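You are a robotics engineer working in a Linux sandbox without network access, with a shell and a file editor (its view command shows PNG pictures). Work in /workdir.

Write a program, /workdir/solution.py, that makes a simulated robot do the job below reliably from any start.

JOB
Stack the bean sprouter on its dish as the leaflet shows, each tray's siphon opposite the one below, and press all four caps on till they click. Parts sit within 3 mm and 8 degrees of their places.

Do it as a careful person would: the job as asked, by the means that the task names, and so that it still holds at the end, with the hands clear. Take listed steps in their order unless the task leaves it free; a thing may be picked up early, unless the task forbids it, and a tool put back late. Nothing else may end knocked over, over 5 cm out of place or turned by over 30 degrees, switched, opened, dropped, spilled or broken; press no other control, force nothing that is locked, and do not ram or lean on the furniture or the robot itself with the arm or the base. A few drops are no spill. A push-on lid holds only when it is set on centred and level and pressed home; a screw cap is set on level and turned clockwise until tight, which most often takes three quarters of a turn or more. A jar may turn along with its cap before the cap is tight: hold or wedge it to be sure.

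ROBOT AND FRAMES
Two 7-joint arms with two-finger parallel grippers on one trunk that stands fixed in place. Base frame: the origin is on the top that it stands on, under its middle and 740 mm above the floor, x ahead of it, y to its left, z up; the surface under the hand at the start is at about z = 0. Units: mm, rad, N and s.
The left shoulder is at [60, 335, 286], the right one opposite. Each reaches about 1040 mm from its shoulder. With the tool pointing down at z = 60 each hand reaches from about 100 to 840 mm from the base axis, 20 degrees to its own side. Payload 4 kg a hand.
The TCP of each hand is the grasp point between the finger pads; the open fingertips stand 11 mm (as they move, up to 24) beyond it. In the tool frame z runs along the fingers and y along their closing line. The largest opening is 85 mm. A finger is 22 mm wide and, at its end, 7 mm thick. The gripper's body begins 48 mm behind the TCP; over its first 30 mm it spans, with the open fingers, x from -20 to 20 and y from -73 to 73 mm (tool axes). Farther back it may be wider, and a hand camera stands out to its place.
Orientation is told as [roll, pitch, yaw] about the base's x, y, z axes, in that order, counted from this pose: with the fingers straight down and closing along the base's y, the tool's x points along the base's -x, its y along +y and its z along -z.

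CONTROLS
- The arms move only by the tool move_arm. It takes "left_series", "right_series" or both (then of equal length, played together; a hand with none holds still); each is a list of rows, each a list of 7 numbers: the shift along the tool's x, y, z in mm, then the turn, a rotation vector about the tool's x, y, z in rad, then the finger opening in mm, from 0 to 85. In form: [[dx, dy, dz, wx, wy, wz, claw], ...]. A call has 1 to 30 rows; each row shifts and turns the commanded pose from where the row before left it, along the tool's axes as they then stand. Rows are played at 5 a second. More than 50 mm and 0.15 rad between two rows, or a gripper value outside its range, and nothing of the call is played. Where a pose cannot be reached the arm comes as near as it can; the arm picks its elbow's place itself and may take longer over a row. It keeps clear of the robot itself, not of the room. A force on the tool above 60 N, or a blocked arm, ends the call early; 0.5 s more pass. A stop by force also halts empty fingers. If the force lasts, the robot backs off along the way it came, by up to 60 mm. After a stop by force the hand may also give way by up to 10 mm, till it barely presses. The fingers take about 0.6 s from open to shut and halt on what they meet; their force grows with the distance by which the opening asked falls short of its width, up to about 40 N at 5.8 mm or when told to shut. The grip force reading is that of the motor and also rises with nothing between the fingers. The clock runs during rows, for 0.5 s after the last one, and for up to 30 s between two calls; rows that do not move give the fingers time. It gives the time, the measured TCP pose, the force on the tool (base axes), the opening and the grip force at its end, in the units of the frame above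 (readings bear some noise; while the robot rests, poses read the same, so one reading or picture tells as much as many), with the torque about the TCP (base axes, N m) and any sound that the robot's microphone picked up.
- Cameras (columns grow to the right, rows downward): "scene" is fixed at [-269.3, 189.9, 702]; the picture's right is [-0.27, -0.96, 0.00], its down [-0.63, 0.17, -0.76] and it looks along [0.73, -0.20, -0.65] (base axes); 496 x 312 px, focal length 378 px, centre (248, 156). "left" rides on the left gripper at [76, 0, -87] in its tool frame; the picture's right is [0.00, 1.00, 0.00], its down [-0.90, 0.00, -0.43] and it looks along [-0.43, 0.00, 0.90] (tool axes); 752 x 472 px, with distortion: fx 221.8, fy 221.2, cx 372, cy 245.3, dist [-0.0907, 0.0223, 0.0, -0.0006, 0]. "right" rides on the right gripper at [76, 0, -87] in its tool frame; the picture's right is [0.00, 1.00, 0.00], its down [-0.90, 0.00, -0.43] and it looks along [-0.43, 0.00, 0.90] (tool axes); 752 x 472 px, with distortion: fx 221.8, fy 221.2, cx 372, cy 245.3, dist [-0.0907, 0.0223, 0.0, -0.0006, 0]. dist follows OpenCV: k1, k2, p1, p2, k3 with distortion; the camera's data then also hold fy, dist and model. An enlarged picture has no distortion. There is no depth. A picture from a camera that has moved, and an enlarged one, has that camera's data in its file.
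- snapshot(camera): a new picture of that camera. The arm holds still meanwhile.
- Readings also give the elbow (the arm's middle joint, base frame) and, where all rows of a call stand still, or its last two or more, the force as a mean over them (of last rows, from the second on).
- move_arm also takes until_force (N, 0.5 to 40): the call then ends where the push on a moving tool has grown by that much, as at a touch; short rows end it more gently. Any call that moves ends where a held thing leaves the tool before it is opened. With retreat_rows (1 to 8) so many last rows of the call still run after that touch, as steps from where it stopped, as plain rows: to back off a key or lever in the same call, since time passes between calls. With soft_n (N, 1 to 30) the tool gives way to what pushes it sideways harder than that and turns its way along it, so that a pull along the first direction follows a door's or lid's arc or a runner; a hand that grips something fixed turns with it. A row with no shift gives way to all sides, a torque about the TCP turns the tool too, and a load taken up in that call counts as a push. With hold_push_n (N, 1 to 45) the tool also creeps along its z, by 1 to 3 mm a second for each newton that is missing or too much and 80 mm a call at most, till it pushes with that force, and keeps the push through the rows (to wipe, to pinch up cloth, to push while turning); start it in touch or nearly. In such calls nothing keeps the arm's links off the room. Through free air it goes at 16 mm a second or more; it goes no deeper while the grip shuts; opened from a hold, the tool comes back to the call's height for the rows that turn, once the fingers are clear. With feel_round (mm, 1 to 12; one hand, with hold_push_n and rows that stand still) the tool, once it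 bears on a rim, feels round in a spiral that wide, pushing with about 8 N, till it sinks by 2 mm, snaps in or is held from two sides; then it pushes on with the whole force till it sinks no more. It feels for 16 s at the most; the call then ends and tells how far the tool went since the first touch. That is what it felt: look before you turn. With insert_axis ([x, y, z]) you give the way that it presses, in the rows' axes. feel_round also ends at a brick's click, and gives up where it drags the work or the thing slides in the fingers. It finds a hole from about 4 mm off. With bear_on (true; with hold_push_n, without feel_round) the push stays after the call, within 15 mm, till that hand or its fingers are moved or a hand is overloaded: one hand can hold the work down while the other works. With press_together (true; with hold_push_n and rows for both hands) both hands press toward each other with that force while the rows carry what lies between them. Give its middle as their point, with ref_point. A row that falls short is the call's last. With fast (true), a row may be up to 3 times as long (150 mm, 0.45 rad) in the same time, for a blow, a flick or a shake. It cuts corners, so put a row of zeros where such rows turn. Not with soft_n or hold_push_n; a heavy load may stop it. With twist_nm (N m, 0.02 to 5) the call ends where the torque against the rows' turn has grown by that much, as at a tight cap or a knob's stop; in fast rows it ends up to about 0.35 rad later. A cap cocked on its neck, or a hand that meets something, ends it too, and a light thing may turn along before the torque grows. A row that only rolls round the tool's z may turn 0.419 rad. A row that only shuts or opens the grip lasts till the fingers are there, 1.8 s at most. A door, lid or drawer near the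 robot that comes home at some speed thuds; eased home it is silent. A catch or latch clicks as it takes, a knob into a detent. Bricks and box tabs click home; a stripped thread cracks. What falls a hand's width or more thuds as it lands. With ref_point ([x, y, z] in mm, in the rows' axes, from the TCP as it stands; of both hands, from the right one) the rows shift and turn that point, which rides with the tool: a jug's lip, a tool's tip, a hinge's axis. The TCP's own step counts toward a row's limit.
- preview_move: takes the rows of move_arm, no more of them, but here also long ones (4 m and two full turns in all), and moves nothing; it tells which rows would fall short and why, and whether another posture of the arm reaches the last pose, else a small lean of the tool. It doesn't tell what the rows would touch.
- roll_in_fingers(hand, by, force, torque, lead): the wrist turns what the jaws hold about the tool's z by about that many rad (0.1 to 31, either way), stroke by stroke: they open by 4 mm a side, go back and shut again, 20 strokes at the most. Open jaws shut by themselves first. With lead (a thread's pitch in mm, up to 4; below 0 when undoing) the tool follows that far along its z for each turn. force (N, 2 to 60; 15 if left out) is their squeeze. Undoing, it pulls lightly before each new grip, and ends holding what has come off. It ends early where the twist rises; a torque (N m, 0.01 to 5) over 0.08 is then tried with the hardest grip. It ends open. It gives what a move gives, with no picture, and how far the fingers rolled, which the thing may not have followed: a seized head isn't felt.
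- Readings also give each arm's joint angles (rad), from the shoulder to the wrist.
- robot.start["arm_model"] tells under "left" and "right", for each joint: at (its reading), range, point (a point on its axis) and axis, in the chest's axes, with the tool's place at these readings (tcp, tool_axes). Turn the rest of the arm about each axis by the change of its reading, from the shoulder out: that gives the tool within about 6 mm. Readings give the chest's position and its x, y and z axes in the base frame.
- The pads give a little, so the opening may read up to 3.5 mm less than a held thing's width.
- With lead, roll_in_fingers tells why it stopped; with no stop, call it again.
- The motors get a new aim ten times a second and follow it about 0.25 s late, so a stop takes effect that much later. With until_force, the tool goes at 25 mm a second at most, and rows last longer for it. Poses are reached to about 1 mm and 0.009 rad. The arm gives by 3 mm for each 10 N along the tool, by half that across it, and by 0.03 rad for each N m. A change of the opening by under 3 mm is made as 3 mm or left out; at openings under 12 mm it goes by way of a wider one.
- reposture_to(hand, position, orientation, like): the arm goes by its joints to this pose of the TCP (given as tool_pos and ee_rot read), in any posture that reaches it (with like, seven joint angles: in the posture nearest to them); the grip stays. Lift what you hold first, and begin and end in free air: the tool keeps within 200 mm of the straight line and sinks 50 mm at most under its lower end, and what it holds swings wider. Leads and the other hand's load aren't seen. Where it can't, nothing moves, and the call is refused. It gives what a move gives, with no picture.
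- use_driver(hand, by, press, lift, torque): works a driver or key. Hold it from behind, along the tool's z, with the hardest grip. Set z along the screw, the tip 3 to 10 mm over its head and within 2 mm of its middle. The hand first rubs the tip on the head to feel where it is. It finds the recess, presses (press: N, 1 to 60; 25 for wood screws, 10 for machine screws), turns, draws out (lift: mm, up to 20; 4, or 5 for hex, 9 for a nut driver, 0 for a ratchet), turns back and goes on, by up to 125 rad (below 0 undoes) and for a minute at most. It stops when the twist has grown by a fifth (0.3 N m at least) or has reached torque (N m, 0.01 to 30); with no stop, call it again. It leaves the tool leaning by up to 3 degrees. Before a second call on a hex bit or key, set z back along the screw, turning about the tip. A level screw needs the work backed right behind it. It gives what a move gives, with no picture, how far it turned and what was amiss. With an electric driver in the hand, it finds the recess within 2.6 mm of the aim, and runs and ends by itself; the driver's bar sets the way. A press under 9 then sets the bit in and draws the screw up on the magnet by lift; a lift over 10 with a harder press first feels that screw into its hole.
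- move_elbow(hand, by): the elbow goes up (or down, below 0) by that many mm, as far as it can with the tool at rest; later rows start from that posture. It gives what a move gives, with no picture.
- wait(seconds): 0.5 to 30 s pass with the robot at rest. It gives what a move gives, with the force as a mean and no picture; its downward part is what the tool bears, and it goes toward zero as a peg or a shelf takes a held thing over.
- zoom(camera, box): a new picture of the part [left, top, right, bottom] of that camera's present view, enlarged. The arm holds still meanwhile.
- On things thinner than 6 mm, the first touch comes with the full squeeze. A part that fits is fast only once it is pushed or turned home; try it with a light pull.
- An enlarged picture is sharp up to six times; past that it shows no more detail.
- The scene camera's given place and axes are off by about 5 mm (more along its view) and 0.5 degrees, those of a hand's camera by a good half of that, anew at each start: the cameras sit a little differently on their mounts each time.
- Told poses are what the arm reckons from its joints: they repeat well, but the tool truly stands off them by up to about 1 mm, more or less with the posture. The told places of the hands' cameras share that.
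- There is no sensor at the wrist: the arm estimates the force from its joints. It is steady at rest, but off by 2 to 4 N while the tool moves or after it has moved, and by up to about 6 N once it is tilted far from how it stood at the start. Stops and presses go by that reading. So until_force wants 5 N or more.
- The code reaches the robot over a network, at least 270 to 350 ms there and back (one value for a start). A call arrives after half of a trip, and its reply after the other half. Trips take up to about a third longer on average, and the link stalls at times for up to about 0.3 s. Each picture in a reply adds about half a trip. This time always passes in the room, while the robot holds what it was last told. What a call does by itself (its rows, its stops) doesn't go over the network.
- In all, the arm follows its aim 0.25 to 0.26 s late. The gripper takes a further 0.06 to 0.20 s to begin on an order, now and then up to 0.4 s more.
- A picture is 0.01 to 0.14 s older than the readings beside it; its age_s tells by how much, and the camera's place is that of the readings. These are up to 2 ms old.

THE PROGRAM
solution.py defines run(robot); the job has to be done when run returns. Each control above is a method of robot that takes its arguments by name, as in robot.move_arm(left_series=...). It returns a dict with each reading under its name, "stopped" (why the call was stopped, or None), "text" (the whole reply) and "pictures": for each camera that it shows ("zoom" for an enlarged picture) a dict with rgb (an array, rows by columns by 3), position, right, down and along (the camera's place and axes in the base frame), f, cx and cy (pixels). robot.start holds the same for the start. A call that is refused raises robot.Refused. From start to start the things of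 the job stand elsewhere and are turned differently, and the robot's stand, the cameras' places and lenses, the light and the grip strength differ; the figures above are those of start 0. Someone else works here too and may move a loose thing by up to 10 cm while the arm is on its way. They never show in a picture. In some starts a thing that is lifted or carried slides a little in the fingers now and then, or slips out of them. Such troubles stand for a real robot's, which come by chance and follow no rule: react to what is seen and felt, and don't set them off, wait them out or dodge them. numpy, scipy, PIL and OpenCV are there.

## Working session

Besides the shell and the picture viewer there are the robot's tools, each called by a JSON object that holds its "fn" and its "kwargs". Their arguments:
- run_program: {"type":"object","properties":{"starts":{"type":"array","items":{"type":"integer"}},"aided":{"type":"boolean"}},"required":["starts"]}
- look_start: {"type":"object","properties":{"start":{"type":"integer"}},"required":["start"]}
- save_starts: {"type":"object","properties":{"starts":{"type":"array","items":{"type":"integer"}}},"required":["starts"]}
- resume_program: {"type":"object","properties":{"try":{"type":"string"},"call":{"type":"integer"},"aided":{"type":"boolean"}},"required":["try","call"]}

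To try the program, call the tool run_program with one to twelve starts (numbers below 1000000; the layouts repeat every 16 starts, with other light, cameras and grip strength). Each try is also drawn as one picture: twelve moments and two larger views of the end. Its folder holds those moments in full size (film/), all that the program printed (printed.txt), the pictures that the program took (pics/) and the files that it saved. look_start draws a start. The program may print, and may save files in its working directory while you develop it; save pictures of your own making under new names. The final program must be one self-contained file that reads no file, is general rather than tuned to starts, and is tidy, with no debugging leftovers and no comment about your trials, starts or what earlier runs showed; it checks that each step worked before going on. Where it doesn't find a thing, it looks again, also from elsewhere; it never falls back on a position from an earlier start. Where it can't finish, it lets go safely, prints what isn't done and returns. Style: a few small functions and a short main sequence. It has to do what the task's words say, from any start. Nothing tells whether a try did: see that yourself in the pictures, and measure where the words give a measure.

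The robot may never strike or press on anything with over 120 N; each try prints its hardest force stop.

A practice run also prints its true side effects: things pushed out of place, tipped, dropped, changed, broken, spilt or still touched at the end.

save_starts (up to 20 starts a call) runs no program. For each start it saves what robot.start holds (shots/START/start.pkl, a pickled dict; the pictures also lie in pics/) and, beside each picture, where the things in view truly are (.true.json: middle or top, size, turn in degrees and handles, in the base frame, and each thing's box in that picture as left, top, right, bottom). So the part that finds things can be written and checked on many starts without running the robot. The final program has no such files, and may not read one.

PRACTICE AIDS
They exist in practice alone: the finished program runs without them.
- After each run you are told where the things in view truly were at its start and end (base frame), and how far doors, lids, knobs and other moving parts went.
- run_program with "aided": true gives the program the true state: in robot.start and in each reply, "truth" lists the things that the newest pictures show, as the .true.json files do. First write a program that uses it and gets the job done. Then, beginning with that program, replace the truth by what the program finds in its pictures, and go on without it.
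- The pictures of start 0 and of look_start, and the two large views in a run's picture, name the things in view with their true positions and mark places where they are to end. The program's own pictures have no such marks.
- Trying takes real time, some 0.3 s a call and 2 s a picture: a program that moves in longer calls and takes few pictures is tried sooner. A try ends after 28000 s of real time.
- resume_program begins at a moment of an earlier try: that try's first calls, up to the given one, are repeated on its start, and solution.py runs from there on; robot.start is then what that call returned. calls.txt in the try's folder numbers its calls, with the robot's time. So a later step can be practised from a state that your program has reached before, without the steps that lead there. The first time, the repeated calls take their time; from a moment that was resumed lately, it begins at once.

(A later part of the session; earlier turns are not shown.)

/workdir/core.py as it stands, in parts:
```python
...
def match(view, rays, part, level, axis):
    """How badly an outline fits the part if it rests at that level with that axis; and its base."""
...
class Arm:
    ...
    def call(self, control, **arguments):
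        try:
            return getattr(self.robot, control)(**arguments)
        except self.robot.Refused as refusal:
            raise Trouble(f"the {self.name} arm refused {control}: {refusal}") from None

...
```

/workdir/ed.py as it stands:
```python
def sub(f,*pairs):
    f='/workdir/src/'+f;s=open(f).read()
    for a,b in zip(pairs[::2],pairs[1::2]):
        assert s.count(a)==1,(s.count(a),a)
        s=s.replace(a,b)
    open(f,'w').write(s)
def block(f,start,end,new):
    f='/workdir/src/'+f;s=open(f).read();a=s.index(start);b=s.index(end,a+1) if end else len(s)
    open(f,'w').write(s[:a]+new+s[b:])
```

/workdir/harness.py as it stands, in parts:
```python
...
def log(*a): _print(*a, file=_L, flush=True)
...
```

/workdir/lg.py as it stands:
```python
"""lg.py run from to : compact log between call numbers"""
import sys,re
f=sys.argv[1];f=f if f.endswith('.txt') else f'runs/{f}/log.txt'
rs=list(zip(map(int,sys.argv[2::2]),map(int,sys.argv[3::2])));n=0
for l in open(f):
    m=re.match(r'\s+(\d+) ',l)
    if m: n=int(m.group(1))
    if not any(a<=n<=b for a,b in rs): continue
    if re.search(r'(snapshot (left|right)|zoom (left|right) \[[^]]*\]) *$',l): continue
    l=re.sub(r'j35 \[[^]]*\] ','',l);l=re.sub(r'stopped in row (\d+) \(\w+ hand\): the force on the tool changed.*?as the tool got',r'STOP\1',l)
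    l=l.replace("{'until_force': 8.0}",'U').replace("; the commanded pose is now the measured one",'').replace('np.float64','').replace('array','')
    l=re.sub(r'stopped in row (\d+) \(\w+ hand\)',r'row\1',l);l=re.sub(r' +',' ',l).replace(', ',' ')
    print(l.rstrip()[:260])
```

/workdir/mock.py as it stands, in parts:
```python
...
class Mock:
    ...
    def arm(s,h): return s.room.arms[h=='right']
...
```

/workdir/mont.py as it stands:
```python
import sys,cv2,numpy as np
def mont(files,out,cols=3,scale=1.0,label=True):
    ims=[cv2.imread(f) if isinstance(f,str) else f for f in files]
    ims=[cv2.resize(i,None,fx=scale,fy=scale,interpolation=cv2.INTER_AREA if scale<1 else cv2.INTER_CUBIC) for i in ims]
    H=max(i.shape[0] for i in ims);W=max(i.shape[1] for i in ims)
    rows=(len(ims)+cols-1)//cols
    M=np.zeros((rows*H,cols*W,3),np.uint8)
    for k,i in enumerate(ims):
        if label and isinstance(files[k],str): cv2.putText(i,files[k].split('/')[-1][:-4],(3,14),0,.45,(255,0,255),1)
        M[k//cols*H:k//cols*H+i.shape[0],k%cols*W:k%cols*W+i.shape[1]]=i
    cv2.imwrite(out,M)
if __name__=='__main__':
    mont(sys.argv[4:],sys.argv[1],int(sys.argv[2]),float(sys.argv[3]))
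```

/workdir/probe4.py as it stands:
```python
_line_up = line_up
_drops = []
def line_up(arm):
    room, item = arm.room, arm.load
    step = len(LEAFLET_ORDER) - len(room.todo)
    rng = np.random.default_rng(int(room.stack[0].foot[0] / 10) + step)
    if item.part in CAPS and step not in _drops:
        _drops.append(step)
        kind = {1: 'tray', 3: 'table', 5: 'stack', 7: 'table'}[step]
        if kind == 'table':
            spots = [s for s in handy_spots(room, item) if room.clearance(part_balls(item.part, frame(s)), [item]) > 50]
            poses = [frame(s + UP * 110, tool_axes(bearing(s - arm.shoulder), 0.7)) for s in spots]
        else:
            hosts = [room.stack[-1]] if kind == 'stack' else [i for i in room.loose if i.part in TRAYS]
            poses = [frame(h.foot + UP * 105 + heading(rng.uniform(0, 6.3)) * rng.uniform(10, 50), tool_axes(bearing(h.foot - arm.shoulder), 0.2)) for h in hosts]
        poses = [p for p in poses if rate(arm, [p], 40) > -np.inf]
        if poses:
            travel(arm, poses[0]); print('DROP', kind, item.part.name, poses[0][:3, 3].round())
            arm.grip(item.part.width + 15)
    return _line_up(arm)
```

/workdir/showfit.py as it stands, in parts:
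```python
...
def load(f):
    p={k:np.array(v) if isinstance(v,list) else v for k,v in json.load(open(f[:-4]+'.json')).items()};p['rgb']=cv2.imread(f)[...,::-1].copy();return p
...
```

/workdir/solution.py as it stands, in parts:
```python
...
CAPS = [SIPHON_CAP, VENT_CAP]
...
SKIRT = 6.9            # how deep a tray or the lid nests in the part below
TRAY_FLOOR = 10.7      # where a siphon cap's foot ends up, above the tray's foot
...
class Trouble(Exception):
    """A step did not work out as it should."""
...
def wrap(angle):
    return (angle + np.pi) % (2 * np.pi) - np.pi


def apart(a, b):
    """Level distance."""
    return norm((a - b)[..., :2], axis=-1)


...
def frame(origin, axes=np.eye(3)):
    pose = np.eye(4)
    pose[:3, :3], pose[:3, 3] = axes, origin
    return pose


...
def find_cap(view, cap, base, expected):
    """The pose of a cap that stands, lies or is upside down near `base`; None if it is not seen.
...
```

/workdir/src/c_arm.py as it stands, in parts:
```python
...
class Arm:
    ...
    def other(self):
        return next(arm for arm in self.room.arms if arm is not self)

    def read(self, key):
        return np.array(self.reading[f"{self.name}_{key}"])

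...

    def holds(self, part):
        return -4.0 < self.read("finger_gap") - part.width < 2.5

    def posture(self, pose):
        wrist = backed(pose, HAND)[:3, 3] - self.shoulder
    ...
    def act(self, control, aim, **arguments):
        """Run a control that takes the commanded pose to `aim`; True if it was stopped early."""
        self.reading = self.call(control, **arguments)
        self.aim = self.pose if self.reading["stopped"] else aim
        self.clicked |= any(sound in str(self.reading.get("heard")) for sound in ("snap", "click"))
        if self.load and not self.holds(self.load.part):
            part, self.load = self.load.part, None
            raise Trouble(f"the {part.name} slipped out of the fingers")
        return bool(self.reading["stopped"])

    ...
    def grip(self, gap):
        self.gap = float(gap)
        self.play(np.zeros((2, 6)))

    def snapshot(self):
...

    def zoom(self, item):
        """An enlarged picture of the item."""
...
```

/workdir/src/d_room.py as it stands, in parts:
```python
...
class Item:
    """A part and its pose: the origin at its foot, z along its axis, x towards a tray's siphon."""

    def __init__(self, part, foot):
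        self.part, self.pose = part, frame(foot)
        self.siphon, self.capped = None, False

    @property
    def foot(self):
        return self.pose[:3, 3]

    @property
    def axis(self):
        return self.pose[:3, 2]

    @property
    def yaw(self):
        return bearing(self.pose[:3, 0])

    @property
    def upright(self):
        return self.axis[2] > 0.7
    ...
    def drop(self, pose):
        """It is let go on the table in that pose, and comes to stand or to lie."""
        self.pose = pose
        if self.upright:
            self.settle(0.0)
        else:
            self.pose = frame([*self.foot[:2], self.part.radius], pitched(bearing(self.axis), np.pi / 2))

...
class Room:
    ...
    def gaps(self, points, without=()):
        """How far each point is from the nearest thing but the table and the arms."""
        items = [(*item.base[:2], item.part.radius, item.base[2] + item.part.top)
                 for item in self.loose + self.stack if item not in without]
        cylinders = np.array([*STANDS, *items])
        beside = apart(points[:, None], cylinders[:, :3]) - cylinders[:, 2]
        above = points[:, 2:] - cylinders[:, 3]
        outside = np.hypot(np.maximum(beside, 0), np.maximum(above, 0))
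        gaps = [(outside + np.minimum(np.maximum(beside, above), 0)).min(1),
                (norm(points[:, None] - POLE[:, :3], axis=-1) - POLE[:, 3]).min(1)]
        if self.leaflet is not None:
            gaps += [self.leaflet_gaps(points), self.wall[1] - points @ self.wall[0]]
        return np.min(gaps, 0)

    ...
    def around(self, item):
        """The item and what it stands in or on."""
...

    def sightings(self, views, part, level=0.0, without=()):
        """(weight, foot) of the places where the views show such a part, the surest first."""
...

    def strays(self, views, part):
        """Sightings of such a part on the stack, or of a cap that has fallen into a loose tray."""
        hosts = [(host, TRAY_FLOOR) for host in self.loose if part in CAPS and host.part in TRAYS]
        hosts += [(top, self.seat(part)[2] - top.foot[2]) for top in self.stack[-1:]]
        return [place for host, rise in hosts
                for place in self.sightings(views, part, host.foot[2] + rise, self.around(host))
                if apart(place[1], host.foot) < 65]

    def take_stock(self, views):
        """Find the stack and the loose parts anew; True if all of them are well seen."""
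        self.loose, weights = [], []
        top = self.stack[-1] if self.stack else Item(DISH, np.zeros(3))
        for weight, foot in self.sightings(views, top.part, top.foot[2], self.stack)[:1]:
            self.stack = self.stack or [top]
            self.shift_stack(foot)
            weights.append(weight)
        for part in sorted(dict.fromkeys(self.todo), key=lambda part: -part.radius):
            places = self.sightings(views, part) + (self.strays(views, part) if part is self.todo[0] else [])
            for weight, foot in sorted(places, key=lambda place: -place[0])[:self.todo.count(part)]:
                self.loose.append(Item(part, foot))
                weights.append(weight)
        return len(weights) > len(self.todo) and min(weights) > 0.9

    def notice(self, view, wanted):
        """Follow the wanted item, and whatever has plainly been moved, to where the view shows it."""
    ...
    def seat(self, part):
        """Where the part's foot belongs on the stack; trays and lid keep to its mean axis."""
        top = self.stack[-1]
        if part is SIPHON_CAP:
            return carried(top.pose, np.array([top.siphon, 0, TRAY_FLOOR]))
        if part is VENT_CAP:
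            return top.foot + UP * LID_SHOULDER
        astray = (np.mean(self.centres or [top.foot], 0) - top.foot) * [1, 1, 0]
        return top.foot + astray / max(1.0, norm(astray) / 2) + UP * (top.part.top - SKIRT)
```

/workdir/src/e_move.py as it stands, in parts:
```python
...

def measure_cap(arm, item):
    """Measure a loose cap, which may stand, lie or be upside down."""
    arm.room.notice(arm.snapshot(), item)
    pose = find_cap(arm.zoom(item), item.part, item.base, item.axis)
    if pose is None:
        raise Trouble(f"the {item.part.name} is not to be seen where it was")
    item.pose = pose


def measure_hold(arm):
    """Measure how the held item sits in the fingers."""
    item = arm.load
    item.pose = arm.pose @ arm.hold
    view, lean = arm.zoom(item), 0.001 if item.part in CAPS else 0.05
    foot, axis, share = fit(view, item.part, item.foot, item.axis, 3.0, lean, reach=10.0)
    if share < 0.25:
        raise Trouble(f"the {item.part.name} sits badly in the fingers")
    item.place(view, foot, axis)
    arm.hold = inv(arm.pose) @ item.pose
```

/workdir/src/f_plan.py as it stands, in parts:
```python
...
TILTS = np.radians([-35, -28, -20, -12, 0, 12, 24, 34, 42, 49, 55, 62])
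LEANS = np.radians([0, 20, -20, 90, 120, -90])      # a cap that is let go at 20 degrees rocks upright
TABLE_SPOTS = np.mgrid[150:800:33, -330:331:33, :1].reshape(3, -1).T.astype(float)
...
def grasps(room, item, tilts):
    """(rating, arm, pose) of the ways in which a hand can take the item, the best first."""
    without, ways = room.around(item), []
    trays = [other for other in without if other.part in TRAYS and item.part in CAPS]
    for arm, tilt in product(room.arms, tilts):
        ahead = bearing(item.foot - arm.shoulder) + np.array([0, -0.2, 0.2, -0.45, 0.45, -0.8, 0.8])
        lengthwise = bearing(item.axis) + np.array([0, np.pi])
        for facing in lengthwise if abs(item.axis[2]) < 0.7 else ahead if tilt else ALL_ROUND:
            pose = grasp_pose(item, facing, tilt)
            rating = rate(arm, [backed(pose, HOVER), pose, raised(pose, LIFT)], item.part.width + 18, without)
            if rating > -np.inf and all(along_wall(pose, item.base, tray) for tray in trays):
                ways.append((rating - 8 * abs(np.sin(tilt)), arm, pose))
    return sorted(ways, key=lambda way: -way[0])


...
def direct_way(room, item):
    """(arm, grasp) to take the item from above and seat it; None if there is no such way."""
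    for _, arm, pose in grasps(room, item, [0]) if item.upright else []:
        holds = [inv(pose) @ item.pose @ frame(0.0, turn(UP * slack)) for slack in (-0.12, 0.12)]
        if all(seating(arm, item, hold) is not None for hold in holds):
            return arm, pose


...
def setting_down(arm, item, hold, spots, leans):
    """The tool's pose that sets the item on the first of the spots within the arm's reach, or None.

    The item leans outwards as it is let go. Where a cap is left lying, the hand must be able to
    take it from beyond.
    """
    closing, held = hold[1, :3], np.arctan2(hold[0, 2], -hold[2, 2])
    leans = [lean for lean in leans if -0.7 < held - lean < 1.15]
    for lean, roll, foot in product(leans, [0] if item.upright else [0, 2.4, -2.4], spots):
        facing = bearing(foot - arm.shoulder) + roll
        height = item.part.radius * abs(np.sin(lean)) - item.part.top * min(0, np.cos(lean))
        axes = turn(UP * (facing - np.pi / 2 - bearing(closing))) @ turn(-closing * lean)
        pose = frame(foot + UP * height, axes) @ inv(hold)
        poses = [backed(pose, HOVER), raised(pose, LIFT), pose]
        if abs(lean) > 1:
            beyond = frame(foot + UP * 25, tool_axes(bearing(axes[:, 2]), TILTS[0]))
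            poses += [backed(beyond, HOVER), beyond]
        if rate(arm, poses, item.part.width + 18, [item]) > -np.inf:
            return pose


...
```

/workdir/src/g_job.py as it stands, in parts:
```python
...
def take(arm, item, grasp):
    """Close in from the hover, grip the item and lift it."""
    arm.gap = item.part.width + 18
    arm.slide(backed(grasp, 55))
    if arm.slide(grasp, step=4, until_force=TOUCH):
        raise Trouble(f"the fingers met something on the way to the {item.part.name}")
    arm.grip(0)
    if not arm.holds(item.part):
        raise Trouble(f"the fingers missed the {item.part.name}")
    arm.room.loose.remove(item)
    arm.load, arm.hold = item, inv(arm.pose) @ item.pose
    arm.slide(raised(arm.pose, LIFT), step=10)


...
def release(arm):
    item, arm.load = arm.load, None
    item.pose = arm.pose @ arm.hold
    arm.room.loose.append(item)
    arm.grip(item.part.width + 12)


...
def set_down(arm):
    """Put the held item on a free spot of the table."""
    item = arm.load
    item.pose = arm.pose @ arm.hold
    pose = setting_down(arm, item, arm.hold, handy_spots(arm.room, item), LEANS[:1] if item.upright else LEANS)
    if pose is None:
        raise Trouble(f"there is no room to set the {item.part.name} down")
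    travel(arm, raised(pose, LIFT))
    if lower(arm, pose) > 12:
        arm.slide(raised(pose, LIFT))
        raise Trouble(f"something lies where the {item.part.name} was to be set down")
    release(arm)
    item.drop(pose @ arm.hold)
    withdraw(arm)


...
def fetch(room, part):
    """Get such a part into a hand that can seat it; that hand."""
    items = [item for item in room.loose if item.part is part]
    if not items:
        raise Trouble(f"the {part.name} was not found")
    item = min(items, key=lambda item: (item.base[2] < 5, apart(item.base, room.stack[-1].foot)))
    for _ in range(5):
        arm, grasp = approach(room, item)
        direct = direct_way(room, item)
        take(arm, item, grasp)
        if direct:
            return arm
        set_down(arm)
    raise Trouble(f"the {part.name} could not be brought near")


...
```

{"fn": "run_program", "kwargs": {"starts": [8,9,11,2], "aided": true}}

```text
start 8: the program ran to its end; ended at 404 s after 155 calls; force stops 0; side effects: none; picture: runs/021_start8/film.png
truly, at the start (base frame, mm): drip dish middle [416.0, 67.0, 18.0], turned -171.0 degrees; sprouting tray middle [357.0, -208.0, 23.0], turned -70.0 degrees; sprouting tray middle [566.0, -293.0, 23.0], turned -88.0 degrees; sprouting tray middle [566.0, 404.0, 23.0], turned 78.0 degrees; sprouter lid middle [298.0, 274.0, 19.0], turned -83.0 degrees; siphon cap middle [458.0, -335.0, 11.0], turned -14.0 degrees; siphon cap middle [356.0, -435.0, 11.0], turned 112.0 degrees; siphon cap middle [505.0, 208.0, 11.0], turned 170.0 degrees; vent cap middle [442.0, 528.0, 9.0], turned -36.0 degrees; leaflet middle [674.0, 28.0, 133.0], turned -90.0 degrees
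truly, at the end (base frame, mm): drip dish middle [416.0, 67.0, 18.0], turned -171.0 degrees; sprouting tray middle [416.0, 68.0, 52.0], turned -29.0 degrees; sprouting tray middle [566.0, -293.0, 23.0], turned -88.0 degrees; sprouting tray middle [566.0, 404.0, 23.0], turned 78.0 degrees; sprouter lid middle [298.0, 274.0, 19.0], turned -83.0 degrees; siphon cap middle [458.0, -335.0, 11.0], turned -14.0 degrees; siphon cap middle [356.0, -435.0, 11.0], turned 112.0 degrees; siphon cap middle [613.0, 389.0, 22.0], turned 102.0 degrees; vent cap middle [442.0, 528.0, 9.0], turned -36.0 degrees
[69] DROP tray siphon cap [587. 372. 105.]
[70] Trouble: the siphon cap slipped out of the fingers.
[89] Trouble: no hand can get at the siphon cap.
[105] Trouble: no hand can get at the siphon cap.
[121] Trouble: no hand can get at the siphon cap.
[137] Trouble: no hand can get at the siphon cap.
[153] Trouble: no hand can get at the siphon cap.
[153] Giving up: the siphon cap could not be put on. Not put on: siphon cap, yellow tray, siphon cap, blue tray, siphon cap, lid, vent cap.

start 9: the program ran to its end; ended at 261 s after 125 calls; force stops 0; side effects: none; picture: runs/021_start9/film.png
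truly, at the start (base frame, mm): drip dish middle [450.0, 52.0, 18.0], turned -120.0 degrees; sprouting tray middle [126.0, -176.0, 23.0], turned -111.0 degrees; sprouting tray middle [473.0, -247.0, 23.0], turned 107.0 degrees; sprouting tray middle [490.0, 293.0, 23.0], turned -115.0 degrees; sprouter lid middle [213.0, 189.0, 19.0], turned -130.0 degrees; siphon cap middle [377.0, -368.0, 11.0], turned 24.0 degrees; siphon cap middle [607.0, -376.0, 11.0], turned 39.0 degrees; siphon cap middle [474.0, 527.0, 11.0], turned -148.0 degrees; vent cap middle [515.0, 447.0, 9.0], turned 112.0 degrees; leaflet middle [674.0, 28.0, 133.0], turned -90.0 degrees
truly, at the end (base frame, mm): drip dish middle [451.0, 52.0, 18.0], turned -120.0 degrees; sprouting tray middle [451.0, 52.0, 52.0], turned -59.0 degrees; sprouting tray middle [473.0, -247.0, 23.0], turned 107.0 degrees; sprouting tray middle [490.0, 293.0, 23.0], turned -115.0 degrees; sprouter lid middle [213.0, 189.0, 19.0], turned -130.0 degrees; siphon cap middle [516.0, -234.0, 26.0], turned 155.0 degrees; siphon cap middle [607.0, -376.0, 11.0], turned 39.0 degrees; siphon cap middle [474.0, 527.0, 11.0], turned -148.0 degrees; vent cap middle [515.0, 447.0, 9.0], turned 112.0 degrees
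[70] DROP tray siphon cap [ 482. -245.  105.]
[71] Trouble: the siphon cap slipped out of the fingers.
[83] Trouble: no hand can get at the siphon cap.
[93] Trouble: no hand can get at the siphon cap.
[103] Trouble: no hand can get at the siphon cap.
[113] Trouble: no hand can get at the siphon cap.
[123] Trouble: no hand can get at the siphon cap.
[123] Giving up: the siphon cap could not be put on. Not put on: siphon cap, yellow tray, siphon cap, blue tray, siphon cap, lid, vent cap.

start 11: the program ran to its end; ended at 322 s after 148 calls; force stops 0; side effects: none; picture: runs/021_start11/film.png
truly, at the start (base frame, mm): drip dish middle [217.0, 103.0, 18.0], turned 113.0 degrees; sprouting tray middle [254.0, -285.0, 23.0], turned 154.0 degrees; sprouting tray middle [447.0, 37.0, 23.0], turned 18.0 degrees; sprouting tray middle [278.0, 338.0, 23.0], turned -82.0 degrees; sprouter lid middle [406.0, 539.0, 19.0], turned 1.0 degrees; siphon cap middle [527.0, -287.0, 11.0], turned -63.0 degrees; siphon cap middle [266.0, -106.0, 11.0], turned 1.0 degrees; siphon cap middle [496.0, 373.0, 11.0], turned -162.0 degrees; vent cap middle [271.0, 550.0, 9.0], turned 83.0 degrees; leaflet middle [682.0, 125.0, 133.0], turned -90.0 degrees
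truly, at the end (base frame, mm): drip dish middle [217.0, 103.0, 18.0], turned 113.0 degrees; sprouting tray middle [218.0, 103.0, 52.0], turned -164.0 degrees; sprouting tray middle [447.0, 37.0, 23.0], turned 18.0 degrees; sprouting tray middle [278.0, 338.0, 23.0], turned -82.0 degrees; sprouter lid middle [406.0, 539.0, 19.0], turned 1.0 degrees; siphon cap middle [527.0, -287.0, 11.0], turned -63.0 degrees; siphon cap middle [414.0, 56.0, 26.0], turned 150.0 degrees; siphon cap middle [496.0, 373.0, 11.0], turned -162.0 degrees; vent cap middle [271.0, 550.0, 9.0], turned 83.0 degrees
[73] DROP tray siphon cap [429.  47. 105.]
[74] Trouble: the siphon cap slipped out of the fingers.
[90] Trouble: the siphon cap is not to be seen where it was.
[104] Trouble: the siphon cap is not to be seen where it was.
[118] Trouble: the siphon cap is not to be seen where it was.
[132] Trouble: the siphon cap is not to be seen where it was.
[146] Trouble: the siphon cap is not to be seen where it was.
[146] Giving up: the siphon cap could not be put on. Not put on: siphon cap, yellow tray, siphon cap, blue tray, siphon cap, lid, vent cap.

start 2: the program ran to its end; ended at 1355 s after 487 calls; force stops 0; side effects: none; picture: runs/021_start2/film.png
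truly, at the start (base frame, mm): drip dish middle [497.0, 65.0, 18.0], turned 72.0 degrees; sprouting tray middle [194.0, 88.0, 23.0], turned 89.0 degrees; sprouting tray middle [200.0, -150.0, 23.0], turned 4.0 degrees; sprouting tray middle [729.0, -128.0, 23.0], turned 170.0 degrees; sprouter lid middle [728.0, 186.0, 19.0], turned 148.0 degrees; siphon cap middle [404.0, -160.0, 11.0], turned 4.0 degrees; siphon cap middle [446.0, -148.0, 11.0], turned 80.0 degrees; siphon cap middle [771.0, 45.0, 11.0], turned -65.0 degrees; vent cap middle [854.0, -80.0, 9.0], turned 122.0 degrees; leaflet middle [478.0, -335.0, 133.0], turned -180.0 degrees
truly, at the end (base frame, mm): drip dish middle [497.0, 65.0, 18.0], turned 72.0 degrees; sprouting tray middle [497.0, 65.0, 52.0], turned 59.0 degrees; sprouting tray middle [496.0, 66.0, 90.0], turned -121.0 degrees; sprouting tray middle [497.0, 65.0, 128.0], turned 60.0 degrees; sprouter lid middle [728.0, 186.0, 19.0], turned 148.0 degrees; siphon cap middle [513.0, 120.0, 125.0], turned -106.0 degrees; vent cap middle [854.0, -80.0, 9.0], turned 122.0 degrees
[74] DROP tray siphon cap [ 674. -142.  105.]
[75] Trouble: the siphon cap slipped out of the fingers.
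[196] DROP table siphon cap [645.  66. 110.]
[197] Trouble: the siphon cap slipped out of the fingers.
[241] Trouble: no hand can get at the siphon cap.
[363] Trouble: the siphon cap was not found.
[402] Trouble: no hand can get at the siphon cap.
[423] Trouble: no hand can get at the siphon cap.
[444] Trouble: no hand can get at the siphon cap.
[465] Trouble: no hand can get at the siphon cap.
[486] Trouble: no hand can get at the siphon cap.
[486] Giving up: the siphon cap could not be put on. Not put on: siphon cap, lid, vent cap.
```

```bash
cd /workdir; for s in 8 9 11 2; do echo == $s; grep -E "cap \[|find_cap|!!|stock" runs/021_start$s/log.txt | sed -n '/DROP/,$p' | sed -E 's/j35 \[[^]]*\] F \[[^]]*\]//;s/np.float64|array//g;s/ +/ /g' | awk '/stock/{print substr($0,index($0,"siphon")); next}1' | cut -c1-170 | head -$([ $s = 2 ] && echo 3 || echo 7); done; grep -nE "^>|!!|find_cap|stock" runs/021_start2/log.txt | sed -n '/DROP table/,$p' | sed -E 's/np.float64|array//g;s/ +/ /g' | awk '/stock/{print substr($0,index($0,"siphon")); next}1' | cut -c1-130 | head -70
```

```text
== 8
!! DROP tray siphon cap [587. 372. 105.]
 70 t158 move l [587.2, 371.6, 105.1] [-0. 0.2 -3. ] g 32.9 0.0 cap [613, 390, 22] y0 t89
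!! Trouble: the siphon cap slipped out of the fingers.
 71 t160 move l [587.2, 371.6, 105.1] [-0. 0.2 -3. ] g 44.9 0.1 cap [613, 389, 22] y0 t90
siphon cap', [459, -334, 0]), ('siphon cap', [356, -437, 0]), ('siphon cap', [612, 390, 11])]
 find_cap (([598.93, 385.9 , 19.7 ]), ([0.98, 0.21, 0. ]))
!! Trouble: no hand can get at the siphon cap.
== 9
!! DROP tray siphon cap [ 482. -245. 105.]
 71 t162 move r [481.2, -244.5, 104.8] [ 0. 0.2 -2.92] g 33.6 0.0 cap [516, -234, 26] y0 t180
!! Trouble: the siphon cap slipped out of the fingers.
siphon cap', [608, -378, 0]), ('siphon cap', [518, -233, 11]), ('siphon cap', [475, 527, 0])]
 find_cap (([ 513.18, -233.93, 31.7 ]), ([-0., -0., -1.]))
!! Trouble: no hand can get at the siphon cap.
siphon cap', [608, -376, 0]), ('siphon cap', [518, -232, 11]), ('siphon cap', [474, 527, 0])]
== 11
!! DROP tray siphon cap [429. 47. 105.]
 74 t172 move l [428.9, 46.5, 105.1] [0. 0.2 2.48] g 32.7 0.0 cap [414, 56, 26] y0 t180
!! Trouble: the siphon cap slipped out of the fingers.
siphon cap', [497, 373, 0]), ('siphon cap', [527, -290, 0]), ('siphon cap', [414, 63, 11])]
 find_cap (([411.11, 57.48, 31.7 ]), ([-0., -0., -1.]))
 find_cap None
!! Trouble: the siphon cap is not to be seen where it was.
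== 2
!! DROP tray siphon cap [ 674. -142. 105.]
 75 t187 move r [673.6, -142.0, 105.2] [ 0. 0.2 -2.85] g 32.4 0.1 cap [672, -131, 20] y0 t90
!! Trouble: the siphon cap slipped out of the fingers.
274:!! DROP table siphon cap [645. 66. 110.]
276:!! Trouble: the siphon cap slipped out of the fingers.
277:> free_hands 
281:> survey 
siphon cap', [755, 28, 0]), ('siphon cap', [672, -130, 11])]
319:> approach siphon cap[ 672.26 -129.91 10.7 ]
326: find_cap (([ 671.33, -142.01, 19.7 ]), ([-0.05, 1. , 0. ]))
327:!! Trouble: no hand can get at the siphon cap.
328:> free_hands 
329:> survey 
siphon cap', [756, 28, 0])]
369:> approach siphon cap[755.6 28.04 0. ]
375: find_cap (([745.07, 23.76, 9. ]), ([0.97, 0.26, 0. ]))
380: find_cap (([744.63, 23.4 , 9. ]), ([0.97, 0.26, 0. ]))
381:> take left siphon cap[744.63 23.4 9. ] [752.55 25.52 28.56]
386:> set_down left
389:> lower left [521.19 229.27 29.3 ]
396:> approach siphon cap[513. 231. 9.]
403: find_cap (([512.99, 230.66, 9. ]), ([ 0.98, -0.21, 0. ]))
404:> take left siphon cap[512.99 230.66 9. ] [536.09 225.75 29.12]
409:> set_down left
413:> lower left [690.5 329.79 23.99]
420:> approach siphon cap[711. 330. 0.]
429: find_cap (([712.05, 329.6 , -0. ]), ([0., 0., 1.]))
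430:> take left siphon cap[712.05 329.6 -0. ] [712.05 329.6 30.8 ]
435:> press_on left
436:> line_up left
445:> lower left [473.96 27.5 109.54]
458:> approach blue tray[ 728.5 -125.65 0. ]
466:> take right blue tray[ 728.14 -127.19 0. ] [ 728.14 -127.19 46.3 ]
471:> stack_on right
472:> line_up right
482:> lower right [496.59 65.41 152.28]
493:!! Trouble: the siphon cap was not found.
494:> free_hands 
495:> survey 
siphon cap', [514, 119, 116])]
532:> approach siphon cap[514.12 118.91 116. ]
538: find_cap (([502.61, 123.63, 125. ]), ([ 0.97, -0.26, 0. ]))
539:!! Trouble: no hand can get at the siphon cap.
540:> free_hands 
541:> survey 
siphon cap', [514, 119, 116])]
560:> approach siphon cap[514.36 118.72 116. ]
566: find_cap (([502.24, 123.57, 125. ]), ([ 0.97, -0.26, 0. ]))
567:!! Trouble: no hand can get at the siphon cap.
568:> free_hands 
569:> survey 
siphon cap', [515, 119, 116])]
588:> approach siphon cap[514.56 118.76 116. ]
594: find_cap (([502.42, 123.33, 125. ]), ([ 0.97, -0.26, 0. ]))
595:!! Trouble: no hand can get at the siphon cap.
596:> free_hands 
597:> survey 
siphon cap', [515, 119, 116])]
616:> approach siphon cap[514.56 119.14 116. ]
622: find_cap (([502.46, 123.74, 125. ]), ([ 0.97, -0.26, 0. ]))
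623:!! Trouble: no hand can get at the siphon cap.
624:> free_hands 
625:> survey 
siphon cap', [514, 119, 116])]
644:> approach siphon cap[513.97 118.56 116. ]
650: find_cap (([502.62, 123.29, 125. ]), ([ 0.97, -0.26, 0. ]))
651:!! Trouble: no hand can get at the siphon cap.
652:!! Giving up: the siphon cap could not be put on. Not put on: siphon cap, lid, vent cap.
653:> free_hands 
```

```bash
cd /workdir; for f in runs/01[2368]_*/log.txt; do grep -B2 "slipped out" $f | grep -v "^--" | sed -E 's/j35 \[[^]]*\] F \[[^]]*\]//;s/ +/ /g' | cut -c1-170 | sed "s|^|${f:5:11} |"; done
```

```text
013_start1/  313 t637 move l [84.3, -185.8, 28.6] [0.01 0. 2.36] g 32.0 44.8 cap [84, -186, 9] y0 t0
013_start1/  314 t640 move l [84.2, -185.7, 98.6] [0.01 0. 2.36] g 0.0 33.4 stopped in row 7 (left hand): the held thing left the tool; the commanded pose is now the measured one cap
013_start1/ !! Trouble: the vent cap slipped out of the fingers.
013_start6/  117 t240 repo r [581.6, -452.7, 320.2] [0. 0. 2.09] g 20.0 41.7 tray [582, -453, 296] y79 t0
013_start6/  118 t242 repo r [533.8, -408.0, 330.7] [-0. 0.01 1.96] g 0.0 31.2 stopped (right hand): the held thing left the tool; the commanded pose is now the measured one thud tra
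013_start6/ !! Trouble: the yellow tray slipped out of the fingers.
013_start7/  340 t772 move l [655.2, 147.3, 38.6] [ 0. 0. -2.88] g 27.7 42.1 
013_start7/  341 t774 move l [655.4, 147.2, 78.9] [ 0. 0. -2.88] g 0.0 31.8 stopped in row 5 (left hand): the held thing left the tool; the commanded pose is now the measured one lid
013_start7/ !! Trouble: the lid slipped out of the fingers.
016_start12  63 t145 move r [758.2, -213.4, 48.7] [-0. 0.21 -2.97] g 20.0 35.5 tray [762, -211, 23] y78 t0
016_start12  64 t147 move r [758.4, -213.2, 100.3] [-0. 0.21 -2.97] g 0.0 26.2 stopped in row 6 (right hand): the held thing left the tool; the commanded pose is now the measured one
016_start12 !! Trouble: the green tray slipped out of the fingers.
016_start12  212 t445 move r [258.6, 139.2, 46.6] [0. 0. 2.62] g 20.0 35.3 
016_start12  213 t447 move r [258.8, 138.8, 102.3] [0. 0. 2.62] g 0.0 29.3 stopped in row 7 (right hand): the held thing left the tool; the commanded pose is now the measured one tra
016_start12 !! Trouble: the blue tray slipped out of the fingers.
016_start14  94 t184 move l [700.8, 70.6, 46.9] [-0. 0. 2.88] g 20.0 43.9 
016_start14  95 t186 move l [700.8, 70.5, 102.3] [-0. 0.01 2.88] g 0.0 35.4 stopped in row 7 (left hand): the held thing left the tool; the commanded pose is now the measured one tra
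016_start14 !! Trouble: the yellow tray slipped out of the fingers.
018_start21 > line_up right
018_start21  213 t428 repo r [207.7, 282.7, 187.7] [-0. 0.01 -1.83] g 0.0 30.7 stopped (right hand): the held thing left the tool; the commanded pose is now the measured one thud lid
018_start21 !! Trouble: the lid slipped out of the fingers.
018_start21  234 t469 repo r [390.2, -329.8, 210.5] [-0.01 0. 2.87] g 28.1 37.8 lid [390, -330, 190] y0 t0
018_start21  235 t472 repo r [379.1, -162.2, 234.5] [ 0. -0. -3.01] g 0.0 28.4 stopped (right hand): the held thing left the tool; the commanded pose is now the measured one thud lid
018_start21 !! Trouble: the lid slipped out of the fingers.
```

```bash
cd /workdir; cat > /tmp/e.py <<'E'
from ed import *
block('d_room.py','    def strays(','    def take_stock(','''    def strays(self, views, part):
        """Sightings of a cap that has fallen into a tray or on the lid, or of a part loose on the stack."""
        hosts = self.stack[-1:] + [item for item in self.loose if part in CAPS and item.part not in CAPS]
        levels = [host.foot[2] + (TRAY_FLOOR if part in CAPS else host.part.top - SKIRT) for host in hosts]
        return [place for host, level in zip(hosts, levels)
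                for place in self.sightings(views, part, level, self.around(host))
                if apart(place[1], host.foot) < 65]

''')
sub('d_room.py','''    @property
    def base(self):''','''    @property
    def astray(self):
        """It is a cap that has fallen into a tray or on the lid, where it may lie in any way."""
        return self.part in CAPS and self.base[2] > 5

    @property
    def base(self):''','''        astray = (np.mean''','''        off = (np.mean''','''top.foot + astray / max(1.0, norm(astray) / 2)''','''top.foot + off / max(1.0, norm(off) / 2)''')
block('e_move.py','def measure_cap(','def measure_hold(','''def measure_cap(arm, item):
    """Measure a loose cap; one that is astray only roughly, and as far from the wall as the fingers need."""
    arm.room.notice(arm.snapshot(), item)
    if item.astray:
        out = (item.base - max(arm.room.around(item), key=lambda host: host.part.radius).foot) * [1, 1, 0]
        item.pose = frame(item.base - out * (1 - 52 / max(52, norm(out))))
        return
    pose = find_cap(arm.zoom(item), item.part, item.base, item.axis)
    if pose is None:
        raise Trouble(f"the {item.part.name} is not to be seen where it was")
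    item.pose = pose


''')
sub('f_plan.py','''    trays = [other for other in without if other.part in TRAYS and item.part in CAPS]
''','''    trays = [other for other in without if other.part not in CAPS and item.astray]
''','''if item.upright else []:
        holds''','''if item.upright and not item.astray else []:
        holds''')
sub('g_job.py','key=lambda item: (item.base[2] < 5, apart(','key=lambda item: (not item.astray, apart(')
sub('c_arm.py','- part.width < 2.5','- part.width < 4.0','return -4.0 < self.read("finger_gap") - part.width < 4.0','return abs(self.read("finger_gap") - part.width) < 4.0')
E
PYTHONPATH=. python3 /tmp/e.py; python3 build.py dev; cat probe4.py >> solution.py
```

```text
(no output)
```

{"fn": "run_program", "kwargs": {"starts": [8,9,11,2], "aided": true}}

```text
start 8: the program ran to its end; ended at 644 s after 230 calls; force stops 0; side effects: none; picture: runs/022_start8/film.png
truly, at the start (base frame, mm): drip dish middle [416.0, 67.0, 18.0], turned -171.0 degrees; sprouting tray middle [357.0, -208.0, 23.0], turned -70.0 degrees; sprouting tray middle [566.0, -293.0, 23.0], turned -88.0 degrees; sprouting tray middle [566.0, 404.0, 23.0], turned 78.0 degrees; sprouter lid middle [298.0, 274.0, 19.0], turned -83.0 degrees; siphon cap middle [458.0, -335.0, 11.0], turned -14.0 degrees; siphon cap middle [356.0, -435.0, 11.0], turned 112.0 degrees; siphon cap middle [505.0, 208.0, 11.0], turned 170.0 degrees; vent cap middle [442.0, 528.0, 9.0], turned -36.0 degrees; leaflet middle [674.0, 28.0, 133.0], turned -90.0 degrees
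truly, at the end (base frame, mm): sprouting tray middle [417.0, 67.0, 52.0], turned -30.0 degrees; sprouting tray middle [566.0, -293.0, 23.0], turned -88.0 degrees; sprouting tray middle [567.0, 404.0, 23.0], turned 78.0 degrees; sprouter lid middle [298.0, 274.0, 19.0], turned -83.0 degrees; siphon cap middle [458.0, -335.0, 11.0], turned -14.0 degrees; siphon cap middle [356.0, -435.0, 11.0], turned 112.0 degrees; siphon cap middle [616.0, 424.0, 22.0], turned 68.0 degrees; vent cap middle [442.0, 528.0, 9.0], turned -36.0 degrees
[69] DROP tray siphon cap [592. 377. 105.]
[70] Trouble: the siphon cap slipped out of the fingers.
[97] Trouble: the fingers missed the siphon cap.
[124] Trouble: the fingers missed the siphon cap.
[161] Trouble: the fingers missed the siphon cap.
[198] Trouble: the fingers missed the siphon cap.
[225] Trouble: the fingers missed the siphon cap.
[225] Giving up: the siphon cap could not be put on. Not put on: siphon cap, yellow tray, siphon cap, blue tray, siphon cap, lid, vent cap.

start 9: the program ran to its end; ended at 964 s after 399 calls; force stops 0; side effects: none; picture: runs/022_start9/film.png
truly, at the start (base frame, mm): drip dish middle [450.0, 52.0, 18.0], turned -120.0 degrees; sprouting tray middle [126.0, -176.0, 23.0], turned -111.0 degrees; sprouting tray middle [473.0, -247.0, 23.0], turned 107.0 degrees; sprouting tray middle [490.0, 293.0, 23.0], turned -115.0 degrees; sprouter lid middle [213.0, 189.0, 19.0], turned -130.0 degrees; siphon cap middle [377.0, -368.0, 11.0], turned 24.0 degrees; siphon cap middle [607.0, -376.0, 11.0], turned 39.0 degrees; siphon cap middle [474.0, 527.0, 11.0], turned -148.0 degrees; vent cap middle [515.0, 447.0, 9.0], turned 112.0 degrees; leaflet middle [674.0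, 28.0, 133.0], turned -90.0 degrees
truly, at the end (base frame, mm): drip dish middle [450.0, 52.0, 18.0], turned -120.0 degrees; sprouting tray middle [451.0, 52.0, 52.0], turned -59.0 degrees; sprouting tray middle [451.0, 52.0, 90.0], turned 123.0 degrees; sprouting tray middle [450.0, 52.0, 128.0], turned -56.0 degrees; sprouter lid middle [213.0, 189.0, 19.0], turned -130.0 degrees; siphon cap middle [473.0, 0.0, 129.0], turned 77.0 degrees; vent cap middle [515.0, 447.0, 9.0], turned 112.0 degrees
[70] DROP tray siphon cap [ 481. -245.  105.]
[71] Trouble: the siphon cap slipped out of the fingers.
[194] DROP table siphon cap [ 612. -330.  110.]
[195] Trouble: the siphon cap slipped out of the fingers.
[289] DROP stack siphon cap [461.   9. 210.]
[290] Trouble: the siphon cap slipped out of the fingers.
[310] Trouble: no hand can get at the siphon cap.
[328] Trouble: no hand can get at the siphon cap.
[346] Trouble: no hand can get at the siphon cap.
[380] Trouble: no hand can get at the siphon cap.
[398] Trouble: no hand can get at the siphon cap.
[398] Giving up: the siphon cap could not be put on. Not put on: siphon cap, lid, vent cap.

start 11: the program ran to its end; ended at 324 s after 135 calls; force stops 0; side effects: none; picture: runs/022_start11/film.png
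truly, at the start (base frame, mm): drip dish middle [217.0, 103.0, 18.0], turned 113.0 degrees; sprouting tray middle [254.0, -285.0, 23.0], turned 154.0 degrees; sprouting tray middle [447.0, 37.0, 23.0], turned 18.0 degrees; sprouting tray middle [278.0, 338.0, 23.0], turned -82.0 degrees; sprouter lid middle [406.0, 539.0, 19.0], turned 1.0 degrees; siphon cap middle [527.0, -287.0, 11.0], turned -63.0 degrees; siphon cap middle [266.0, -106.0, 11.0], turned 1.0 degrees; siphon cap middle [496.0, 373.0, 11.0], turned -162.0 degrees; vent cap middle [271.0, 550.0, 9.0], turned 83.0 degrees; leaflet middle [682.0, 125.0, 133.0], turned -90.0 degrees
truly, at the end (base frame, mm): 
[73] DROP tray siphon cap [429.  46. 105.]
[74] Trouble: the siphon cap slipped out of the fingers.
[98] Trouble: no hand can get at the siphon cap.
[107] Trouble: no hand can get at the siphon cap.
[116] Trouble: no hand can get at the siphon cap.
[125] Trouble: no hand can get at the siphon cap.
[134] Trouble: no hand can get at the siphon cap.
[134] Giving up: the siphon cap could not be put on. Not put on: siphon cap, yellow tray, siphon cap, blue tray, siphon cap, lid, vent cap.

start 2: the program ran to its end; ended at 1121 s after 460 calls; force stops 0; side effects: none; picture: runs/022_start2/film.png
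truly, at the start (base frame, mm): drip dish middle [497.0, 65.0, 18.0], turned 72.0 degrees; sprouting tray middle [194.0, 88.0, 23.0], turned 89.0 degrees; sprouting tray middle [200.0, -150.0, 23.0], turned 4.0 degrees; sprouting tray middle [729.0, -128.0, 23.0], turned 170.0 degrees; sprouter lid middle [728.0, 186.0, 19.0], turned 148.0 degrees; siphon cap middle [404.0, -160.0, 11.0], turned 4.0 degrees; siphon cap middle [446.0, -148.0, 11.0], turned 80.0 degrees; siphon cap middle [771.0, 45.0, 11.0], turned -65.0 degrees; vent cap middle [854.0, -80.0, 9.0], turned 122.0 degrees; leaflet middle [478.0, -335.0, 133.0], turned -180.0 degrees
truly, at the end (base frame, mm): drip dish middle [497.0, 65.0, 18.0], turned 72.0 degrees; sprouting tray middle [497.0, 65.0, 52.0], turned 45.0 degrees; sprouting tray middle [497.0, 65.0, 90.0], turned -136.0 degrees; sprouting tray middle [498.0, 64.0, 128.0], turned 44.0 degrees; sprouter lid middle [728.0, 186.0, 19.0], turned 148.0 degrees; siphon cap middle [529.0, 78.0, 126.0], turned -103.0 degrees; vent cap middle [854.0, -80.0, 9.0], turned 122.0 degrees
[45] Trouble: the green tray slipped out of the fingers.
[89] DROP tray siphon cap [ 681. -144.  105.]
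[90] Trouble: the siphon cap slipped out of the fingers.
[118] Trouble: the fingers missed the siphon cap.
[233] DROP table siphon cap [ 414. -132.  110.]
[234] Trouble: the siphon cap slipped out of the fingers.
[265] Trouble: the siphon cap slipped out of the fingers.
[396] DROP stack siphon cap [503.  96. 210.]
[397] Trouble: the siphon cap slipped out of the fingers.
[411] Trouble: no hand can get at the siphon cap.
[423] Trouble: no hand can get at the siphon cap.
[435] Trouble: no hand can get at the siphon cap.
[447] Trouble: no hand can get at the siphon cap.
[459] Trouble: no hand can get at the siphon cap.
[459] Giving up: the siphon cap could not be put on. Not put on: siphon cap, lid, vent cap.
```

```bash
cd /workdir; python3 lg.py 022_start8 86 98 118 124 | cut -c1-200; python3 lg.py 022_start11 88 98 | cut -c1-200; python3 lg.py 022_start9 304 310 | cut -c1-200;  python3 lg.py 022_start2 110 118 | cut -c1-200; cat > pic.py <<'E'
"""pic.py run call... : montage of the pictures of these calls (cropped)"""
import sys,glob,re,cv2
from mont import mont
def find(d,n):
    L=[l for l in open(f'runs/{d}/log.txt') if re.match(r'\s+\d+ (snapshot|zoom) ',l)]
    return L
E
ls runs/022_start8/pics | wc -l; grep -c . runs/022_start8/calls.txt; sed -n 88,92p runs/022_start8/calls.txt | cut -c1-200; ls runs/022_start8/pics | grep png | sed -n 24,44p | tr '\n' ' '
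```

```text
 86 t205 repo l [430.5 199.6 399.4] [ 0. -0. 1.57] F [-0.8 -0.6 1.5] g 84.7 0.1
 88 t210 repo l [449.8 320.3 640.1] [ 0. 0.78 -3.14] F [0.2 -0.7 0.0] g 84.7 0.1
 89 t215 repo r [429.9 -200.0 399.6] [-0. 0. -1.57] F [-0.3 -0.9 -0.5] g 85.2 0.1
 stock [('dish' [418 67 0]) ('green tray' [418 66 29]) ('yellow tray' [566 -292 0]) ('blue tray' [564 403 0]) ('lid' [295 274 0]) ('vent cap' [442 529 0]) ('siphon cap' [460 -334 0]) ('siphon cap' [35
> approach siphon cap[618.54 408.93 10.7 ]
 91 t223 repo r [450.1 -320.0 640.3] [-0. 0.79 3.14] F [-3.8 -0.9 -1.4] g 85.2 0.1
 92 t225 repo l [602.0 359.3 411.4] [ 0.01 0.39 -3.01] F [0.5 0.2 0.6] g 84.7 0.2
 93 t228 repo l [618.1 408.7 125.9] [ 0. 0. -2.88] F [0.4 0.0 0.5] g 84.7 0.1
> take left siphon cap[616.12 408.69 10.7 ] [616.12 408.69 41.5 ]
 95 t231 move l [616.3 408.2 96.4] [ 0. 0. -2.88] F [0.1 -1.1 2.3] g 36.0 0.1
 96 t235 move l [615.7 408.6 41.9] [ 0. 0. -2.88] F [0.7 1.1 1.2] g 36.0 0.0 U
 97 t236 move l [615.7 408.7 42.4] [ 0. 0. -2.88] F [0.8 1.3 1.9] g 26.9 39.9 cap [621 410 22] y0 t90
!! Trouble: the fingers missed the siphon cap.
> free_hands
 98 t238 move l [615.7 408.7 42.3] [-0. 0. -2.88] F [0.8 1.0 1.3] g 39.1 0.0 tray [567 403 23] y77 t0 | cap [619 416 23] y0 t91
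 118 t305 repo r [449.8 -320.5 640.4] [ 0.01 0.79 -3.13] F [-1.9 0.4 -0.5] g 85.2 0.0
 119 t307 repo l [601.0 363.3 410.4] [ 0.01 0.39 -3.01] F [1.6 0.2 1.2] g 85.2 0.1
 120 t310 repo l [615.6 417.8 126.0] [-0. -0. -2.88] F [1.0 -1.3 1.2] g 85.2 0.1
> take left siphon cap[615.45 417.93 10.7 ] [615.45 417.93 41.5 ]
 122 t313 move l [615.3 418.4 96.6] [-0. -0. -2.88] F [0.8 -0.2 1.2] g 36.5 0.0
 123 t317 move l [615.2 417.7 42.0] [-0. -0. -2.88] F [-0.4 0.3 1.6] g 36.5 0.0 U
 124 t318 move l [615.4 417.7 42.5] [-0. -0. -2.88] F [-0.3 0.2 1.9] g 26.9 39.7
!! Trouble: the fingers missed the siphon cap.
> free_hands
 88 t203 move l [412.8 55.4 41.7] [ 0. -0. 2.62] F [-1.4 -1.5 2.2] g 17.5 37.8 cap [416 53 26] y0 t180
 89 t205 move l [412.5 55.2 112.5] [ 0. -0. 2.62] F [-0.5 0.0 -3.0] g 17.5 38.0 cap [416 53 96] y0 t180
> set_down left
 90 t208 repo l [347.6 99.1 101.1] [ 0. -0. 2.47] F [0.3 -2.3 -0.1] g 17.5 37.8 cap [351 97 85] y0 t180
> lower left [348.04 99.19 31. ]
 91 t211 move l [347.5 99.8 52.7] [ 0. -0. 2.47] F [-1.5 -1.5 0.2] g 17.5 37.7 U cap [351 97 37] y0 t180
 92 t215 move l [348.2 99.2 26.7] [ 0. -0. 2.47] F [-0.6 0.4 0.6] g 17.5 38.5 U cap [351 97 11] y0 t180
 short by -4.3
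 93 t216 move l [348.2 99.1 26.7] [ 0. -0. 2.47] F [-0.8 0.1 0.6] g 29.7 0.0
 94 t218 move l [348.6 99.1 76.2] [ 0. -0. 2.47] F [-1.8 -1.0 -1.4] g 29.7 0.0
 95 t220 move l [348.5 99.3 110.6] [ 0. -0. 2.47] F [-1.8 -0.7 -3.3] g 85.1 0.0
> approach siphon cap[348. 99. 0.]
 96 t222 repo l [348.2 99.0 115.8] [ 0. -0. 2.62] F [-1.8 0.2 -1.6] g 85.1 0.0
 fit siphon cap from [348. 99. 0.] to [349.94 96.8 0. ] axis [-0. 0.] share 0.78
 find_cap (([349.94 96.8  21. ]) ([-0. -0. -1.]))
!! Trouble: no hand can get at the siphon cap.
> free_hands
> survey
 305 t652 repo r [450.0 -319.8 640.0] [ 0. 0.79 -3.14] F [0.2 -0.2 1.3] g 85.2 0.0
 306 t657 repo l [430.7 200.1 400.0] [0. 0. 1.57] F [-0.8 -2.0 3.0] g 84.7 0.0
 308 t662 repo l [449.8 320.1 639.9] [0. 0.78 3.14] F [1.5 -1.3 1.8] g 84.7 0.1
 309 t667 repo r [430.3 -200.0 399.9] [ 0. 0. -1.57] F [-0.4 -0.9 0.4] g 85.2 0.1
 stock [('dish' [452 55 0]) ('green tray' [453 54 29]) ('yellow tray' [452 54 67]) ('blue tray' [451 54 105]) ('lid' [211 189 0]) ('vent cap' [516 447 0]) ('siphon cap' [471 -4 116])]
> approach siphon cap[470.97 -3.89 116. ]
!! Trouble: no hand can get at the siphon cap.
> free_hands
> survey
 110 t264 repo l [449.8 319.8 640.3] [-0. 0.78 -3.14] F [-0.7 1.8 0.9] g 85.1 0.1
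 111 t269 repo r [430.1 -200.3 399.4] [-0. 0. -1.57] F [-0.2 0.9 -0.7] g 84.8 0.0
 stock [('dish' [497 65 0]) ('green tray' [498 65 29]) ('yellow tray' [199 -149 0]) ('blue tray' [727 -129 0]) ('lid' [728 188 0]) ('vent cap' [856 -81 0]) ('siphon cap' [406 -159 0]) ('siphon cap' [7
> approach siphon cap[ 701.08 -115.53 10.7 ]
 113 t275 repo r [588.8 -149.0 294.0] [-0. 0. -1.18] F [-0.1 -1.1 -1.6] g 84.8 0.0
 114 t277 repo r [701.0 -115.2 125.8] [ 0. -0. -0.78] F [-0.9 0.2 -0.3] g 84.8 0.2
> take right siphon cap[ 701.08 -115.53 10.7 ] [ 701.08 -115.53 41.5 ]
 116 t281 move r [701.1 -115.2 96.3] [-0. -0. -0.79] F [-0.3 0.2 -1.5] g 36.4 0.0
 117 t284 move r [701.0 -115.3 41.7] [-0. -0. -0.79] F [0.4 -0.6 -0.6] g 36.4 0.1 U tray [730 -127 23] y170 t0 | cap [700 -118 20] y0 t90
 118 t286 move r [701.1 -115.3 41.9] [-0. -0. -0.79] F [0.7 -1.4 -1.1] g 27.2 44.7 tray [733 -125 23] y168 t0 | cap [704 -118 20] y0 t90
!! Trouble: the fingers missed the siphon cap.
> free_hands
138
230
88 210.1 s reposture_to
89 215.0 s reposture_to
90 215.3 s snapshot
91 222.9 s reposture_to
92 225.2 s reposture_to
068_left.png 069_zoom.png 071_zoom.png 079_left.png 080_zoom.png 082_left.png 083_zoom.png 097_left.png 100_right.png 104_left.png 108_right.png 112_left.png 116_right.png 121_left.png 130_left.png 133_right.png 137_left.png 141_right.png 145_left.png 148_right.png 153_left.png 
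```

```bash
cd /workdir; cat > /tmp/e.py <<'E'
from ed import *
sub('c_arm.py','''    def holds(self, part):
        return abs(self.read("finger_gap") - part.width) < 4.0

''','''    def holds(self, item):
        """Whether the opening fits the item; a cap that was astray may be held across its corners."""
        return -4.0 < self.read("finger_gap") - item.part.width < (11.0 if item.astray else 2.5)

''','not self.holds(self.load.part)','not self.holds(self.load)')
sub('g_job.py','arm.holds(item.part)','arm.holds(item)','''    item.drop(pose @ arm.hold)
''','''    item.drop(pose @ arm.hold)
''')
block('d_room.py','''    @property
    def astray''','''    @property
    def base''','')
sub('d_room.py','''        self.siphon, self.capped = None, False
''','''        self.siphon, self.capped = None, False
        self.astray = part in CAPS and foot[2] > 5      # fallen into a tray, where it may lie in any way
''','''        self.pose = pose
        if self.upright:''','''        self.pose, self.astray = pose, False
        if self.upright:''','''if item not in without]
        cylinders''','''if item not in without and not item.astray]
        cylinders''')
sub('f_plan.py','''LEANS = np.radians([0, 20, -20, 90, 120, -90])      #''','''LEANS = np.radians([0, 20, -20, 90, 120, -90, 179])      #''','-0.7 < held - lean < 1.15','-0.7 < wrap(held - lean) < 1.15')
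sub('g_job.py','''    arm.grip(item.part.width + 12)
''','''    arm.grip(arm.read("finger_gap") + 12)
''')
E
PYTHONPATH=. python3 /tmp/e.py; python3 build.py dev; cat probe4.py >> solution.py; timeout 500 python3 mock.py 11 8 -t
```

```text
layout 11 8 [214. 101.] [si r 28 265,-109 0>1] [si l 12 493,377 0>1] [si r 12 525,-288 0>1] [ve l 0 271,547 0>0] [ve l 28 381,330 0>1] sim 592 cpu 29
layout 8 8 [421.  65.] [si l 12 506,205 0>1] [si r 35 457,-337 -1>0] [si l 28 447,-132 0>1] [si r 0 356,-445 0>0] [si r 35 381,-330 0>1] [ve l 28 445,535 0>1] sim 637 cpu 37
```

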